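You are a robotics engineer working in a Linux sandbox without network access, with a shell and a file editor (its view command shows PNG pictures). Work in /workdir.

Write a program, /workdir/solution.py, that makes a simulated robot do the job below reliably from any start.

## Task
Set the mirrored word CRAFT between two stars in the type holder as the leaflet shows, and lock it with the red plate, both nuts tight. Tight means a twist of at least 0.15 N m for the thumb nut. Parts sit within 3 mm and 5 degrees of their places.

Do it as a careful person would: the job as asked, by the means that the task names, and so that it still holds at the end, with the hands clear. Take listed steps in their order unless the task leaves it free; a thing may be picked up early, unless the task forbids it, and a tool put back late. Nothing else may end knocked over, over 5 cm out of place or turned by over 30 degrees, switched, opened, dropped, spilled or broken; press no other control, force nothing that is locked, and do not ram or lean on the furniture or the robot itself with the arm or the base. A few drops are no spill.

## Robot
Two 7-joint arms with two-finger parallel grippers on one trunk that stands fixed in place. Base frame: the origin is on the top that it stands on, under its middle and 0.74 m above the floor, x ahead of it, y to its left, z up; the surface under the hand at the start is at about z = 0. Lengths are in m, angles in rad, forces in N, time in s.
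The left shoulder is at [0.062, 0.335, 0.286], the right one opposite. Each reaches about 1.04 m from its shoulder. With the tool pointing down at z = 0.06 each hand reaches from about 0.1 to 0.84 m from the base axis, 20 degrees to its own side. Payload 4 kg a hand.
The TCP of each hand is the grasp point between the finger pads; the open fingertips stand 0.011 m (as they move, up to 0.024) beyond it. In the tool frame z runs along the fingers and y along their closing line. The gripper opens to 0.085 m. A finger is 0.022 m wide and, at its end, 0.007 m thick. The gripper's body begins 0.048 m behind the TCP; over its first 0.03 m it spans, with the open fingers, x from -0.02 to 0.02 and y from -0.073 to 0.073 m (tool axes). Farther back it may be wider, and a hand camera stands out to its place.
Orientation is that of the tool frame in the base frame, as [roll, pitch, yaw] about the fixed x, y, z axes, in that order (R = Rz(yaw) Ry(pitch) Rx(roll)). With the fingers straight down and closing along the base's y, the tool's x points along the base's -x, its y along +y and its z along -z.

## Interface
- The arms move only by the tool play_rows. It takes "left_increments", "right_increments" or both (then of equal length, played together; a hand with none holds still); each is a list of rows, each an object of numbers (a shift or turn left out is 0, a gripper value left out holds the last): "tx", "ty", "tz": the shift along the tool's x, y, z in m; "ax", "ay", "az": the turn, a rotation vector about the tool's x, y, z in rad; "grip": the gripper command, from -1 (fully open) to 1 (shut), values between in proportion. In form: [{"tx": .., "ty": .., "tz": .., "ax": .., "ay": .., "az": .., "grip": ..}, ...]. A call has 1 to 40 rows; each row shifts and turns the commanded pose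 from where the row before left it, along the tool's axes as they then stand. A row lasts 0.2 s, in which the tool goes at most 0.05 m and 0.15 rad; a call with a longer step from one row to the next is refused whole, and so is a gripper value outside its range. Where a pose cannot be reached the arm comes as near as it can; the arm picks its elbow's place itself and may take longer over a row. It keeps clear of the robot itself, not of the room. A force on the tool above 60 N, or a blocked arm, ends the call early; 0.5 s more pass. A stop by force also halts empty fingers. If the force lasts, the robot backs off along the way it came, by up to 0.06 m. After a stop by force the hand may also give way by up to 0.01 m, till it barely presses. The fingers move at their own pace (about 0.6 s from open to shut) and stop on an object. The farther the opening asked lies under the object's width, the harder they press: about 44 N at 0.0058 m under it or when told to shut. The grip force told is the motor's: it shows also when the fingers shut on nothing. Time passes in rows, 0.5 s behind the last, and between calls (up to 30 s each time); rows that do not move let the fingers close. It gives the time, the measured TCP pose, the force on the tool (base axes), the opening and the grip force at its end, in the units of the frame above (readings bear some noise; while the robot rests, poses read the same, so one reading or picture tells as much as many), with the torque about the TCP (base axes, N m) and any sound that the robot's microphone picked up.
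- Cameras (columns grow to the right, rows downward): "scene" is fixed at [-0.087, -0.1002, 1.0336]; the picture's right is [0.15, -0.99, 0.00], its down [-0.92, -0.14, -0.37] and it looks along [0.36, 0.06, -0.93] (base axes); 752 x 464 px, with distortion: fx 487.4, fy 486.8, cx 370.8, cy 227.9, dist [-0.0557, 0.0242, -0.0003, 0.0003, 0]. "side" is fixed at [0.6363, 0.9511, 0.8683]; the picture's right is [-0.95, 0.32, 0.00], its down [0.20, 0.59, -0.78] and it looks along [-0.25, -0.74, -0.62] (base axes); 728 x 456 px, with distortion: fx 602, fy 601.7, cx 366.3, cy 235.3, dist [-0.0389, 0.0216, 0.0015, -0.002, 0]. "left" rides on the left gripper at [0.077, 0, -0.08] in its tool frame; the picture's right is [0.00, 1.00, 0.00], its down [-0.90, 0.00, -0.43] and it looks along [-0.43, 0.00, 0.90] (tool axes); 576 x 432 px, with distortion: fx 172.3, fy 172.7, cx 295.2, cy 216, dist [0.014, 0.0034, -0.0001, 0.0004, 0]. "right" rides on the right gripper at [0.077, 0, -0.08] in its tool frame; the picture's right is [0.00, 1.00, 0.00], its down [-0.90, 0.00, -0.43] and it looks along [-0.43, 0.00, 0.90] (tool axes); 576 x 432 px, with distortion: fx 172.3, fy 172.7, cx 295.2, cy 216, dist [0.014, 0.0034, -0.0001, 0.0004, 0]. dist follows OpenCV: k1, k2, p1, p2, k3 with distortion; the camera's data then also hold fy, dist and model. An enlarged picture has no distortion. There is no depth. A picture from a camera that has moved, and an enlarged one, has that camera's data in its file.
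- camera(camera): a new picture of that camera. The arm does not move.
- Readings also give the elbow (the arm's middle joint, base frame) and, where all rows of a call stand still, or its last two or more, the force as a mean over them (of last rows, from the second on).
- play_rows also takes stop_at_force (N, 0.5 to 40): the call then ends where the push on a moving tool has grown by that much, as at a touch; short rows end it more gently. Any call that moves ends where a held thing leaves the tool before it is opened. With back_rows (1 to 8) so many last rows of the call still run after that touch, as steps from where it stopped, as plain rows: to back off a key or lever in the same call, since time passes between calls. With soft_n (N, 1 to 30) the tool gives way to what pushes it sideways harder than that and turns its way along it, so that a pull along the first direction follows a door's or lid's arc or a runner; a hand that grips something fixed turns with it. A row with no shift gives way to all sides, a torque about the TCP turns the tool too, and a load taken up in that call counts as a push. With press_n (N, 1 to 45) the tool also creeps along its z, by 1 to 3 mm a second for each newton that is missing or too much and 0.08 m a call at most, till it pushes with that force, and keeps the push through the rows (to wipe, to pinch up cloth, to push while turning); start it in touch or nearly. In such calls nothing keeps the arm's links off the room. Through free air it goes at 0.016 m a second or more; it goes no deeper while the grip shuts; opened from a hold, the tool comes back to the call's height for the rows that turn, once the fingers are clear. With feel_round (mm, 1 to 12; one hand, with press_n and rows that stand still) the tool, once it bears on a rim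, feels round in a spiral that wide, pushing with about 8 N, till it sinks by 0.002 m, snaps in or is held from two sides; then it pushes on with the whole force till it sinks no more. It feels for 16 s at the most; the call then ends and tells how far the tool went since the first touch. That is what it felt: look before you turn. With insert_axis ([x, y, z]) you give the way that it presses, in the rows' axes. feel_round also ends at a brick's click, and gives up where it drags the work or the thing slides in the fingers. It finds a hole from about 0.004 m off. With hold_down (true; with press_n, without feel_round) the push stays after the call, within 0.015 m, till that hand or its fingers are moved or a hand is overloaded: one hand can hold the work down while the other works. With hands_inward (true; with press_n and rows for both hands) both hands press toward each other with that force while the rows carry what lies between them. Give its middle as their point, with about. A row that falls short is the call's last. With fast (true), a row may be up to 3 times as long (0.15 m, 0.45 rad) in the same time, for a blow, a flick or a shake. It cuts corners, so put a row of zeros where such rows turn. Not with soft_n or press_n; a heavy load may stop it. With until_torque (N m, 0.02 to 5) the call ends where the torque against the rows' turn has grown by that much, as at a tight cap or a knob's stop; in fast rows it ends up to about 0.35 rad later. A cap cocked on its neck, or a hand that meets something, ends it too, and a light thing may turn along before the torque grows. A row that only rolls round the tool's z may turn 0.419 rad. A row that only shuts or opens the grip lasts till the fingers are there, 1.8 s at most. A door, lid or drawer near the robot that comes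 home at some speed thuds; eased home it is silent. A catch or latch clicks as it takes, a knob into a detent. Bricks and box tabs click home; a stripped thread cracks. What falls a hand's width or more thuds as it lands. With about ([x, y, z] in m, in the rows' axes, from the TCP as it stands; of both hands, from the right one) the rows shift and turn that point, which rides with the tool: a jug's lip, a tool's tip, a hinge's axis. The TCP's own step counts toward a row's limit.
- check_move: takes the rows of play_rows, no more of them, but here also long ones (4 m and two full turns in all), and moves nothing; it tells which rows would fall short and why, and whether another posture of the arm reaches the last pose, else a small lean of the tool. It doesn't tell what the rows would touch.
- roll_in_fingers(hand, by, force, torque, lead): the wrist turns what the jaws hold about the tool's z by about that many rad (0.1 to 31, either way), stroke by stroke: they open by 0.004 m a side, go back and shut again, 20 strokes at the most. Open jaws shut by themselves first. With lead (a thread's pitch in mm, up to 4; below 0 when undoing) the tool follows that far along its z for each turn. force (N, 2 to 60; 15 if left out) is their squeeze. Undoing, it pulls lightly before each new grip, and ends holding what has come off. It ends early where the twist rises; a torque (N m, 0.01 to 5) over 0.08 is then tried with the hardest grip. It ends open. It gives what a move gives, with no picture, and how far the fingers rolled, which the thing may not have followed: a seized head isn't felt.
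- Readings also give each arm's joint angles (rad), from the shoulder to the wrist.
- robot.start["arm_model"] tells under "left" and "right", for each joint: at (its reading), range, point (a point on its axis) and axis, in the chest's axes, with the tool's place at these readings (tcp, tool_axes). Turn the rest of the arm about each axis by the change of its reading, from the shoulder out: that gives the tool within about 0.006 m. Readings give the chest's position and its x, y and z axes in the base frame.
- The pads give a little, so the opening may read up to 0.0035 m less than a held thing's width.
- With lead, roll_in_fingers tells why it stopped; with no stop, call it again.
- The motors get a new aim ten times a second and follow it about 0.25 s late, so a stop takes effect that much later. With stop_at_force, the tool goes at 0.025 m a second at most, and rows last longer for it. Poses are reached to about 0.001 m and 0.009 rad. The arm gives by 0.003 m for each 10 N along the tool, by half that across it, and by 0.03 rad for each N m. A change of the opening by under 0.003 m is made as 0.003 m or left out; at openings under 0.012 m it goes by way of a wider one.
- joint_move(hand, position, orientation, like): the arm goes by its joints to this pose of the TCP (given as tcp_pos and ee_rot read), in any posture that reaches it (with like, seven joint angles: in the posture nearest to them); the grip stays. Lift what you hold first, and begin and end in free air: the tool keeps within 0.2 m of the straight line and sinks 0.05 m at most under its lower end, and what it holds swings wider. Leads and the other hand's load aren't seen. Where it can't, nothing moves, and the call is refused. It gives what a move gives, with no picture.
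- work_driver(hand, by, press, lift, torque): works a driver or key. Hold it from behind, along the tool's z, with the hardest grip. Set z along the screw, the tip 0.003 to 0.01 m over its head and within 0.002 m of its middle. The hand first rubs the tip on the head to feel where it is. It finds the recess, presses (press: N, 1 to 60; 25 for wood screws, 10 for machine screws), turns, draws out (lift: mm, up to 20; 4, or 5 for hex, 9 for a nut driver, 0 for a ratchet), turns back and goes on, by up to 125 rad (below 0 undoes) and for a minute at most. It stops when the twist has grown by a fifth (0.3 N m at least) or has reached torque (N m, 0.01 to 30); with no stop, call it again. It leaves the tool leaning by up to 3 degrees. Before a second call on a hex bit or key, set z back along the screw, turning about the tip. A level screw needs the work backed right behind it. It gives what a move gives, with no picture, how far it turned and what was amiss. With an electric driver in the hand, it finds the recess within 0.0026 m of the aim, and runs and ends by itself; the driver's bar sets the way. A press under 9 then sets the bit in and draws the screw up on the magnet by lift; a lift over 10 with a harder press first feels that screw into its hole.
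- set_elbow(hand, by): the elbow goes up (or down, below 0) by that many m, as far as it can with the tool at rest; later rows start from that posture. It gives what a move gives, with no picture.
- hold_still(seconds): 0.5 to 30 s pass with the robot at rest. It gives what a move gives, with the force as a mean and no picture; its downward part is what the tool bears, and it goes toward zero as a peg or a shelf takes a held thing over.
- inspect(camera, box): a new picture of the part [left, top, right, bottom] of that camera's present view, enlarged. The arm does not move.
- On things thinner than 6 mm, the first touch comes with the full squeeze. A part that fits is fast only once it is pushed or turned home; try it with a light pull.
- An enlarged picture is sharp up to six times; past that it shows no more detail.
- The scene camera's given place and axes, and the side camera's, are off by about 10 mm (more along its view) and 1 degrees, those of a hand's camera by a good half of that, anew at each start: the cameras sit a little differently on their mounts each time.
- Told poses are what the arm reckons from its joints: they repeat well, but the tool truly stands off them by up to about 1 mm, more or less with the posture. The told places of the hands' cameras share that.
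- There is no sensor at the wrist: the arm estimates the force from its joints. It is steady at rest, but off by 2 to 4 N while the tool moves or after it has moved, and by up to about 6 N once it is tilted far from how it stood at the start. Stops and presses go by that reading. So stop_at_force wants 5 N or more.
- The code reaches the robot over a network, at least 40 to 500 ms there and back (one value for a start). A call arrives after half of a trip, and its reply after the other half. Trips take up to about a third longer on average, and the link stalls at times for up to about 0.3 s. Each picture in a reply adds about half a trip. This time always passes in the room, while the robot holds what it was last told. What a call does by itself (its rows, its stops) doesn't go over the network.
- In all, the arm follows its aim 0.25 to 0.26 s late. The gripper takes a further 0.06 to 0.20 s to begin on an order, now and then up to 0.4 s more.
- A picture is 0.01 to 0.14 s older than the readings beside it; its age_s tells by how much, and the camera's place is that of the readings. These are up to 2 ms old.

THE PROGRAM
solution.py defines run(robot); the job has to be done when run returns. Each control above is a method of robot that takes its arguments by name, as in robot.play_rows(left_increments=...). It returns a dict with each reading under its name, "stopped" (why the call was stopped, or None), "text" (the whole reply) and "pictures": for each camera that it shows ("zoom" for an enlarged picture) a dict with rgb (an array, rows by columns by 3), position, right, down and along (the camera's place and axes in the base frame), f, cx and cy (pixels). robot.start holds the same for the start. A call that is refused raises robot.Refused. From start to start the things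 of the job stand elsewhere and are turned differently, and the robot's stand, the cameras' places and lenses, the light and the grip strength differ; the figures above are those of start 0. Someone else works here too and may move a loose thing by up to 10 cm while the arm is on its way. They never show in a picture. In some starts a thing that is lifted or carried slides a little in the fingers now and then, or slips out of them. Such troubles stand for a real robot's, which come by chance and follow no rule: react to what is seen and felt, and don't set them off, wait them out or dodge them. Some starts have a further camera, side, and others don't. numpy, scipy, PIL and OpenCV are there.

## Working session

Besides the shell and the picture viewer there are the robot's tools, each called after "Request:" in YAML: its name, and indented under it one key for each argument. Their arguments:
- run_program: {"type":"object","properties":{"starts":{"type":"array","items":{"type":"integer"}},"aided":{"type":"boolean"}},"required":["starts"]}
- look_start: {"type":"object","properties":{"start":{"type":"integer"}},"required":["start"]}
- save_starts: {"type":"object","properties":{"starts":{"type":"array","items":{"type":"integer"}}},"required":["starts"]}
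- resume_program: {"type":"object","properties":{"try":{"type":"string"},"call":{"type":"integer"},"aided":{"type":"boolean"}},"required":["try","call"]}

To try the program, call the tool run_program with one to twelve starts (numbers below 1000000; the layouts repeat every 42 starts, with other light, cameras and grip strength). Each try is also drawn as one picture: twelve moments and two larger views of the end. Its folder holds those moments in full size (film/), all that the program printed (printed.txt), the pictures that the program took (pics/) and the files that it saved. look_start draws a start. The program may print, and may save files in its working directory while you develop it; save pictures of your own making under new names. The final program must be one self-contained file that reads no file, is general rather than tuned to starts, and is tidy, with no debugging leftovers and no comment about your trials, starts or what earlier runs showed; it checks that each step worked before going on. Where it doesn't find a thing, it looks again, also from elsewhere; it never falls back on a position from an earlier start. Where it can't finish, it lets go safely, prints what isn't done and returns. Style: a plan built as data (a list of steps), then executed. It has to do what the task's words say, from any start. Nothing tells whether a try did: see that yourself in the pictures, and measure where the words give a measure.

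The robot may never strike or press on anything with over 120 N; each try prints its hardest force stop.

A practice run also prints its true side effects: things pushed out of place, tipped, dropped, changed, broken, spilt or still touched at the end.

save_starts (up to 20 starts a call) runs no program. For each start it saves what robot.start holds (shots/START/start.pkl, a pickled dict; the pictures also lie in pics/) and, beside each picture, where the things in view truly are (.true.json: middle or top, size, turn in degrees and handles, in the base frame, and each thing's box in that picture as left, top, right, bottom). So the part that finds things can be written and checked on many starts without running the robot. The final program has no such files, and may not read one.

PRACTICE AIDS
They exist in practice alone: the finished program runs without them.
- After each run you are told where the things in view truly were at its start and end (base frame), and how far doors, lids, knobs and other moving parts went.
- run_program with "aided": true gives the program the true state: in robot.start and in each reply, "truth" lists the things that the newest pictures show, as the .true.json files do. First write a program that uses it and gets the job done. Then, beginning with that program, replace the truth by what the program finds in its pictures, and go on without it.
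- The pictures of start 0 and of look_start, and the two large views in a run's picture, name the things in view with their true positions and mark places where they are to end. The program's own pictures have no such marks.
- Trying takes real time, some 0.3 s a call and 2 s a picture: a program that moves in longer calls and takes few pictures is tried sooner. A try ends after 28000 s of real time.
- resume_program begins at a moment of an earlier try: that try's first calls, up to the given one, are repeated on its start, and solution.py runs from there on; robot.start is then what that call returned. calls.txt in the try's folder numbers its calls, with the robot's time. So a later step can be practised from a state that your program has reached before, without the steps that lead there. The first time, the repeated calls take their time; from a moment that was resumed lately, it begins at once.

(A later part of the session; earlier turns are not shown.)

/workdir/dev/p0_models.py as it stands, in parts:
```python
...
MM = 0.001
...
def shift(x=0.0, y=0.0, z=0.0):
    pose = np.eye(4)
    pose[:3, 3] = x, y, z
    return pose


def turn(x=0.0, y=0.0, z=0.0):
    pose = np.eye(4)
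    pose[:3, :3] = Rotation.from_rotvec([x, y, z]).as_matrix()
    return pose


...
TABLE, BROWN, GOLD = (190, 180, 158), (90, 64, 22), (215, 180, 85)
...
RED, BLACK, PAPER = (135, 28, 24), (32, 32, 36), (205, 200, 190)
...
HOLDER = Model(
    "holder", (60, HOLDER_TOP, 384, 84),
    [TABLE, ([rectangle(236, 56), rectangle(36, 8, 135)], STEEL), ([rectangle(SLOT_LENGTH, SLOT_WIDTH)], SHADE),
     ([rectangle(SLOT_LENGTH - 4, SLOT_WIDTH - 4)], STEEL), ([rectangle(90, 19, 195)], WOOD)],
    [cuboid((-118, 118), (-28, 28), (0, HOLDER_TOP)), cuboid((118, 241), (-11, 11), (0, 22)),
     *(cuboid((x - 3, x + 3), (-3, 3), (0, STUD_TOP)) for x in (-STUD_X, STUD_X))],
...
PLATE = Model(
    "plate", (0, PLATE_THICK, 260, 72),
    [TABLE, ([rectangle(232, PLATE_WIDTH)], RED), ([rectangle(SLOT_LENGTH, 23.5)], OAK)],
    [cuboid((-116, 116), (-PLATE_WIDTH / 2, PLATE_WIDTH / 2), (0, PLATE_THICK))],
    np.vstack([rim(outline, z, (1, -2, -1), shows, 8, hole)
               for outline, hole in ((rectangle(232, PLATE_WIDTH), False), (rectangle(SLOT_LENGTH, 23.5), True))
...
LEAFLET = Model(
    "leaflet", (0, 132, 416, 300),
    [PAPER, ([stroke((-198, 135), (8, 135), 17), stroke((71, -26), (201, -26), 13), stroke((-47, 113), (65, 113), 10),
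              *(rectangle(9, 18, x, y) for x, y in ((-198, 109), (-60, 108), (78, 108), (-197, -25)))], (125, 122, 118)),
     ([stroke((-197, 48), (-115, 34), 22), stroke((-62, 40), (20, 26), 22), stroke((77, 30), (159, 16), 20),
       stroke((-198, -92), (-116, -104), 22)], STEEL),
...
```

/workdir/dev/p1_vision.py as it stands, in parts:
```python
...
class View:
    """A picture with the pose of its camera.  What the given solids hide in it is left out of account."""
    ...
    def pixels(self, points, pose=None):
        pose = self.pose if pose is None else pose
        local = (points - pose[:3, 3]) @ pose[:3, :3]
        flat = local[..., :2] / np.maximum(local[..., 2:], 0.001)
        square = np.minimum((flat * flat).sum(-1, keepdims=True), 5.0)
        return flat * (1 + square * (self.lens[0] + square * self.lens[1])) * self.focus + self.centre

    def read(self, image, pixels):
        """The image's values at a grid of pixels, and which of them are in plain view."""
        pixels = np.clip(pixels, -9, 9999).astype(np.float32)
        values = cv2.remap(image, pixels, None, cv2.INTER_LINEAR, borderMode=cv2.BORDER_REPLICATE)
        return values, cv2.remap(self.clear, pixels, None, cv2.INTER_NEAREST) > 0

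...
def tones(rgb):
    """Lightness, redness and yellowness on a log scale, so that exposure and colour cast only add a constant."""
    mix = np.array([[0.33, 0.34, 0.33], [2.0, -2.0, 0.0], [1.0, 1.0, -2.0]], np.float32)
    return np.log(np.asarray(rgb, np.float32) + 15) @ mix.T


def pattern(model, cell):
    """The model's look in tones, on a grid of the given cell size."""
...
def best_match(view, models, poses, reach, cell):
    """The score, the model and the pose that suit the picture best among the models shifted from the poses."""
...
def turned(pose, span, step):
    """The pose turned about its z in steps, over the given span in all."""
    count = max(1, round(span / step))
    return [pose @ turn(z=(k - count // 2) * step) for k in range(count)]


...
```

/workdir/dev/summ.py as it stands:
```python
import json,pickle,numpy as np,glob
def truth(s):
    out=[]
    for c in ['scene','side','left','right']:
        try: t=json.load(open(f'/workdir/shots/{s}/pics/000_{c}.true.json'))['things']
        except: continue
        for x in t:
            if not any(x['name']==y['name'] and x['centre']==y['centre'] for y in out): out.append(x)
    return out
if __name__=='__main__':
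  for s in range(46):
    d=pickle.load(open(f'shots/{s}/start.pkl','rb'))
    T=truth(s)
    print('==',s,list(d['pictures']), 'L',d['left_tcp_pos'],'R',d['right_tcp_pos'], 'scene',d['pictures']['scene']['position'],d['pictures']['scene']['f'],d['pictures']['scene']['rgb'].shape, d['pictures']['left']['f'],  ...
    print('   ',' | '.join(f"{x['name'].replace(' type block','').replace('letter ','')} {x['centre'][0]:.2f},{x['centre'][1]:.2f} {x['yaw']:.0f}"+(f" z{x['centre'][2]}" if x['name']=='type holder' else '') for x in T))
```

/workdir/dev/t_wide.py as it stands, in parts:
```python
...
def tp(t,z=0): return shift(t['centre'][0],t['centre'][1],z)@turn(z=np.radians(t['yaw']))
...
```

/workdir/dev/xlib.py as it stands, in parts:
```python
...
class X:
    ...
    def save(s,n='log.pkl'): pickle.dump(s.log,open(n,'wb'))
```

```bash
cd /workdir; (python3 dev/t_wide.py 8 27 > /tmp/w1.txt &  python3 dev/t_wide.py 27 46 > /tmp/w2.txt; wait); cat /tmp/w1.txt /tmp/w2.txt | cut -c1-105
cat > dev/t_avg.py <<'E'
from t_wide import *
acc={'l':[], 'h':[], 'p':[]}
for s in range(46):
    d=pickle.load(open(f'/workdir/shots/{s}/start.pkl','rb')); T={t['name']:t for t in truth(s)}
    v=View(d['pictures']['scene'])
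    for k,m,p,c in (('l',LEAFLET,tp(T['leaflet'])@shift(0,-0.02),0.004),('h',HOLDER,tp(T['type holder'])@shift(-0.0605),0.002),('p',PLATE,tp(T['keeper plate'],0.012),0.002)):
        sc,_,q=best_match(v,[m],turned(p,0.1,0.01),0.04,c)
        if sc<(0.5 if k=='l' else 0.7): continue
        pl=q@shift(m.window[0]*MM,0,m.window[1]*MM)@turn(x=m.slope)
        a=(np.arange(m.window[2]+40)-(m.window[2]+39)/2)*MM; b=-(np.arange(m.window[3]+40)-(m.window[3]+39)/2)*MM
        g=pl[:3,3]+a[None,:,None]*pl[:3,0]+b[:,None,None]*pl[:3,1]
        im=v.read(v.rgb,v.pixels(g))[0]; im=im*np.array(PAPER if k=='l' else TABLE)/np.median(im.reshape(-1,3) if k=='l' else np.r_[im[:15].reshape(-1,3),im[-15:].reshape(-1,3)],0)
        acc[k].append(im)
out=[]
for k,m in (('l',LEAFLET),('h',HOLDER),('p',PLATE)):
    im=np.median(acc[k],0); print(k,len(acc[k])); np.save(f'/tmp/avg_{k}.npy',im)
    look=pattern(m,0.001)[::-1]; mix = np.array([[0.33, 0.34, 0.33], [2.0, -2.0, 0.0], [1.0, 1.0, -2.0]])
    rgb=np.exp((look-look[0,0]+tones(m.paint[0]))@np.linalg.inv(mix).T)-15; rgb=cv2.copyMakeBorder(rgb.astype(np.float32),20,20,20,20,0)
    o=np.hstack([im,rgb]); out.append(np.pad(o,((0,0),(0,912-o.shape[1]),(0,0))))
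cv2.imwrite('/workdir/v/a.png',cv2.resize(np.vstack(out).clip(0,255).astype(np.uint8)[:,:,::-1],None,fx=2,fy=2))
h=np.load('/tmp/avg_h.npy'); print(h[62,:,:][::12].round(0).T); print(h[:,150][::4].round(0).T)
h=np.load('/tmp/avg_p.npy'); print(h[56,:,:][::12].round(0).T); print(h[:,150][::4].round(0).T)
E
cd dev; python3 t_avg.py
```

```text
8 holder 0.73   31mm    1deg | plate 0.90   33mm   -0deg | leaflet 0.31 0.33   24mm    3deg | t 1.0 0.4 0
9 holder 0.77   12mm   -0deg | plate 0.95   15mm    1deg | leaflet 0.37 0.43   14mm    2deg | t 1.0 0.4 0
10 holder 0.78   16mm   -0deg | plate 0.94   15mm   -1deg | leaflet 0.38 0.43   27mm   -0deg | t 1.0 0.4 
11 holder 0.60   11mm    4deg | plate 0.83   26mm    1deg | leaflet 0.42 0.49   28mm   -0deg | t 1.0 0.4 
12 holder 0.71    8mm    1deg | plate 0.94   15mm    1deg | leaflet 0.24 0.21   30mm   20deg | t 1.0 0.4 
13 holder 0.73   31mm   -1deg | plate 0.92   31mm    0deg | leaflet 0.47 0.44   32mm    1deg | t 1.0 0.4 
14 holder 0.75    9mm    1deg | plate 0.87   14mm    0deg | leaflet 0.30 0.32   24mm    2deg | t 1.0 0.4 
15 holder 0.76   25mm    0deg | plate 0.70   30mm    1deg | leaflet 0.52 0.58   23mm    2deg | t 1.0 0.4 
16 holder 0.73   32mm   -2deg | plate 0.94   35mm   -1deg | leaflet 0.35 0.45   30mm   -1deg | t 1.0 0.4 
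17 holder 0.71    8mm    1deg | plate 0.92    5mm    1deg | leaflet 0.32 0.48   10mm    2deg | t 1.0 0.4 
18 holder 0.80   12mm    1deg | plate 0.93   17mm    0deg | leaflet 0.50 0.51   18mm    2deg | t 1.0 0.4 
19 holder 0.80   10mm   -0deg | plate 0.73    6mm   -1deg | leaflet 0.49 0.54    3mm    0deg | t 1.0 0.3 
20 holder 0.76   30mm   -1deg | plate 0.90   33mm   -1deg | leaflet 0.58 0.55   27mm   -1deg | t 1.0 0.3 
21 holder 0.75   12mm   -0deg | plate 0.95    9mm    0deg | leaflet 0.43 0.45   10mm    2deg | t 1.0 0.4 
22 holder 0.74    8mm   -1deg | plate 0.86    4mm   -1deg | leaflet 0.42 0.43    3mm   -0deg | t 1.0 0.4 
23 holder 0.79    1mm   -0deg | plate 0.94    3mm    1deg | leaflet 0.34 0.33    3mm    2deg | t 1.0 0.3 
24 holder 0.69    5mm   -0deg | plate 0.94    2mm   -1deg | leaflet 0.44 0.46    6mm   -0deg | t 0.9 0.3 
25 holder 0.61   14mm    5deg | plate 0.93    6mm    0deg | leaflet 0.36 0.61    6mm    1deg | t 1.0 0.4 
26 holder 0.78   27mm    1deg | plate 0.95   28mm    0deg | leaflet 0.64 0.65   30mm    2deg | t 0.9 0.3 
27 holder 0.77   25mm   -1deg | plate 0.95   24mm   -1deg | leaflet 0.52 0.51   33mm    0deg | t 1.0 0.4 
28 holder 0.71   10mm    1deg | plate 0.94   10mm    0deg | leaflet 0.53 0.50   14mm    2deg | t 1.0 0.4 
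29 holder 0.78   15mm    0deg | plate 0.96   19mm    1deg | leaflet 0.39 0.46   20mm    2deg | t 1.0 0.4 
30 holder 0.74   20mm    0deg | plate 0.92   20mm    1deg | leaflet 0.38 0.47   18mm    2deg | t 1.0 0.4 
31 holder 0.74   10mm   -1deg | plate 0.78   10mm    1deg | leaflet 0.58 0.60   12mm    1deg | t 1.0 0.4 
32 holder 0.64   33mm   -3deg | plate 0.76   37mm   -0deg | leaflet 0.29 0.25  313mm   15deg | t 1.0 0.4 
33 holder 0.69    8mm    0deg | plate 0.91   10mm    1deg | leaflet 0.52 0.44    8mm    2deg | t 1.0 0.4 
34 holder 0.73    4mm    0deg | plate 0.90    7mm    0deg | leaflet 0.41 0.42   11mm    2deg | t 1.0 0.4 
35 holder 0.75   18mm   -1deg | plate 0.94   17mm   -0deg | leaflet 0.52 0.53   25mm    2deg | t 1.0 0.4 
36 holder 0.73    4mm   -1deg | plate 0.94    8mm    0deg | leaflet 0.32 0.27  368mm    8deg | t 1.0 0.4 
37 holder 0.67   16mm    3deg | plate 0.94   14mm    1deg | leaflet 0.45 0.47   18mm    1deg | t 1.0 0.4 
38 holder 0.80   16mm   -1deg | plate 0.93   17mm   -1deg | leaflet 0.42 0.51   21mm    2deg | t 1.0 0.4 
39 holder 0.79   13mm   -1deg | plate 0.94   12mm   -0deg | leaflet 0.54 0.52   17mm    1deg | t 1.0 0.3 
40 holder 0.71   26mm   -1deg | plate 0.91   29mm   -0deg | leaflet 0.45 0.45   31mm    1deg | t 1.0 0.4 
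41 holder 0.77   13mm   -0deg | plate 0.94   17mm   -1deg | leaflet 0.51 0.49   23mm    0deg | t 0.9 0.3 
42 holder 0.74   19mm    1deg | plate 0.54   18mm   -0deg | leaflet 0.44 0.51   28mm   -0deg | t 0.9 0.4 
43 holder 0.75   11mm    1deg | plate 0.95    7mm    0deg | leaflet 0.32 0.30  322mm   17deg | t 0.9 0.4 
44 holder 0.74   27mm    0deg | plate 0.93   28mm    0deg | leaflet 0.48 0.47   31mm    2deg | t 0.9 0.4 
45 holder 0.79   17mm    0deg | plate 0.95   19mm    1deg | leaflet 0.41 0.46   13mm    2deg | t 0.9 0.4 
l 13
h 39
p 43
[[187. 183. 166. 164. 177. 169. 178. 177. 153. 167. 168. 168. 167. 167. 165. 165. 164. 159. 147. 170. 168. 159. 157. 190. 197. 160. 127. 133. 144. 134. 120. 111. 121.
  156. 181. 191.]
 [178. 174. 159. 158. 174. 165. 174. 174. 150. 164. 165. 164. 164. 164. 163. 162. 160. 157. 147. 167. 165. 155. 154. 187. 195. 141. 100. 101. 108. 101.  89.  83.  89.
  144. 171. 181.]
 [154. 153. 139. 146. 168. 159. 167. 167. 146. 159. 160. 160. 158. 157. 157. 156. 155. 150. 141. 160. 158. 150. 148. 183. 189. 127.  80.  78.  82.  76.  67.  63.  65.
  126. 150. 158.]]
[[194. 191. 190. 186. 178. 167. 156. 149. 149. 171. 171. 165. 158. 158. 163. 165. 167. 165. 161. 163. 181. 180. 169. 129. 145. 151. 159. 166. 174. 184. 190.]
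 [184. 181. 180. 177. 169. 158. 150. 141. 144. 166. 166. 163. 156. 157. 159. 162. 164. 162. 159. 163. 178. 176. 164. 123. 139. 144. 151. 158. 166. 175. 181.]
 [161. 160. 158. 154. 148. 138. 132. 126. 130. 158. 158. 157. 152. 151. 155. 157. 158. 156. 153. 157. 172. 172. 152. 111. 124. 129. 134. 140. 147. 155. 159.]]
[[200. 193. 169. 145. 108. 154. 155. 123. 109. 126. 131. 134. 132. 132. 135. 133. 128. 109. 125. 145. 144.  94. 133. 153. 180.]
 [190. 182. 158.  43.  37.  35.  35.  50.  86. 100. 104. 105. 103. 104. 106. 104.  99.  84.  41.  33.  32.  28.  52. 146. 169.]
 [166. 161. 140.  33.  28.  27.  27.  35.  57.  69.  71.  71.  69.  69.  71.  70.  67.  57.  28.  24.  24.  21.  41. 127. 150.]]
[[193. 194. 193. 190. 184. 177. 164. 159. 157. 137. 140. 121. 131. 128. 132. 133. 148. 139. 146. 138. 156. 154. 162. 168. 177. 185. 192. 197.]
 [183. 183. 182. 181. 175. 167. 156. 145. 114.  37.  35.  64. 114. 109. 103. 102. 100.  46.  36.  51. 130. 144. 153. 159. 167. 177. 181. 187.]
 [161. 162. 160. 159. 154. 147. 136. 128. 100.  27.  26.  52. 101.  85.  69.  67.  71.  31.  25.  40. 116. 127. 135. 141. 147. 154. 159. 164.]]
```

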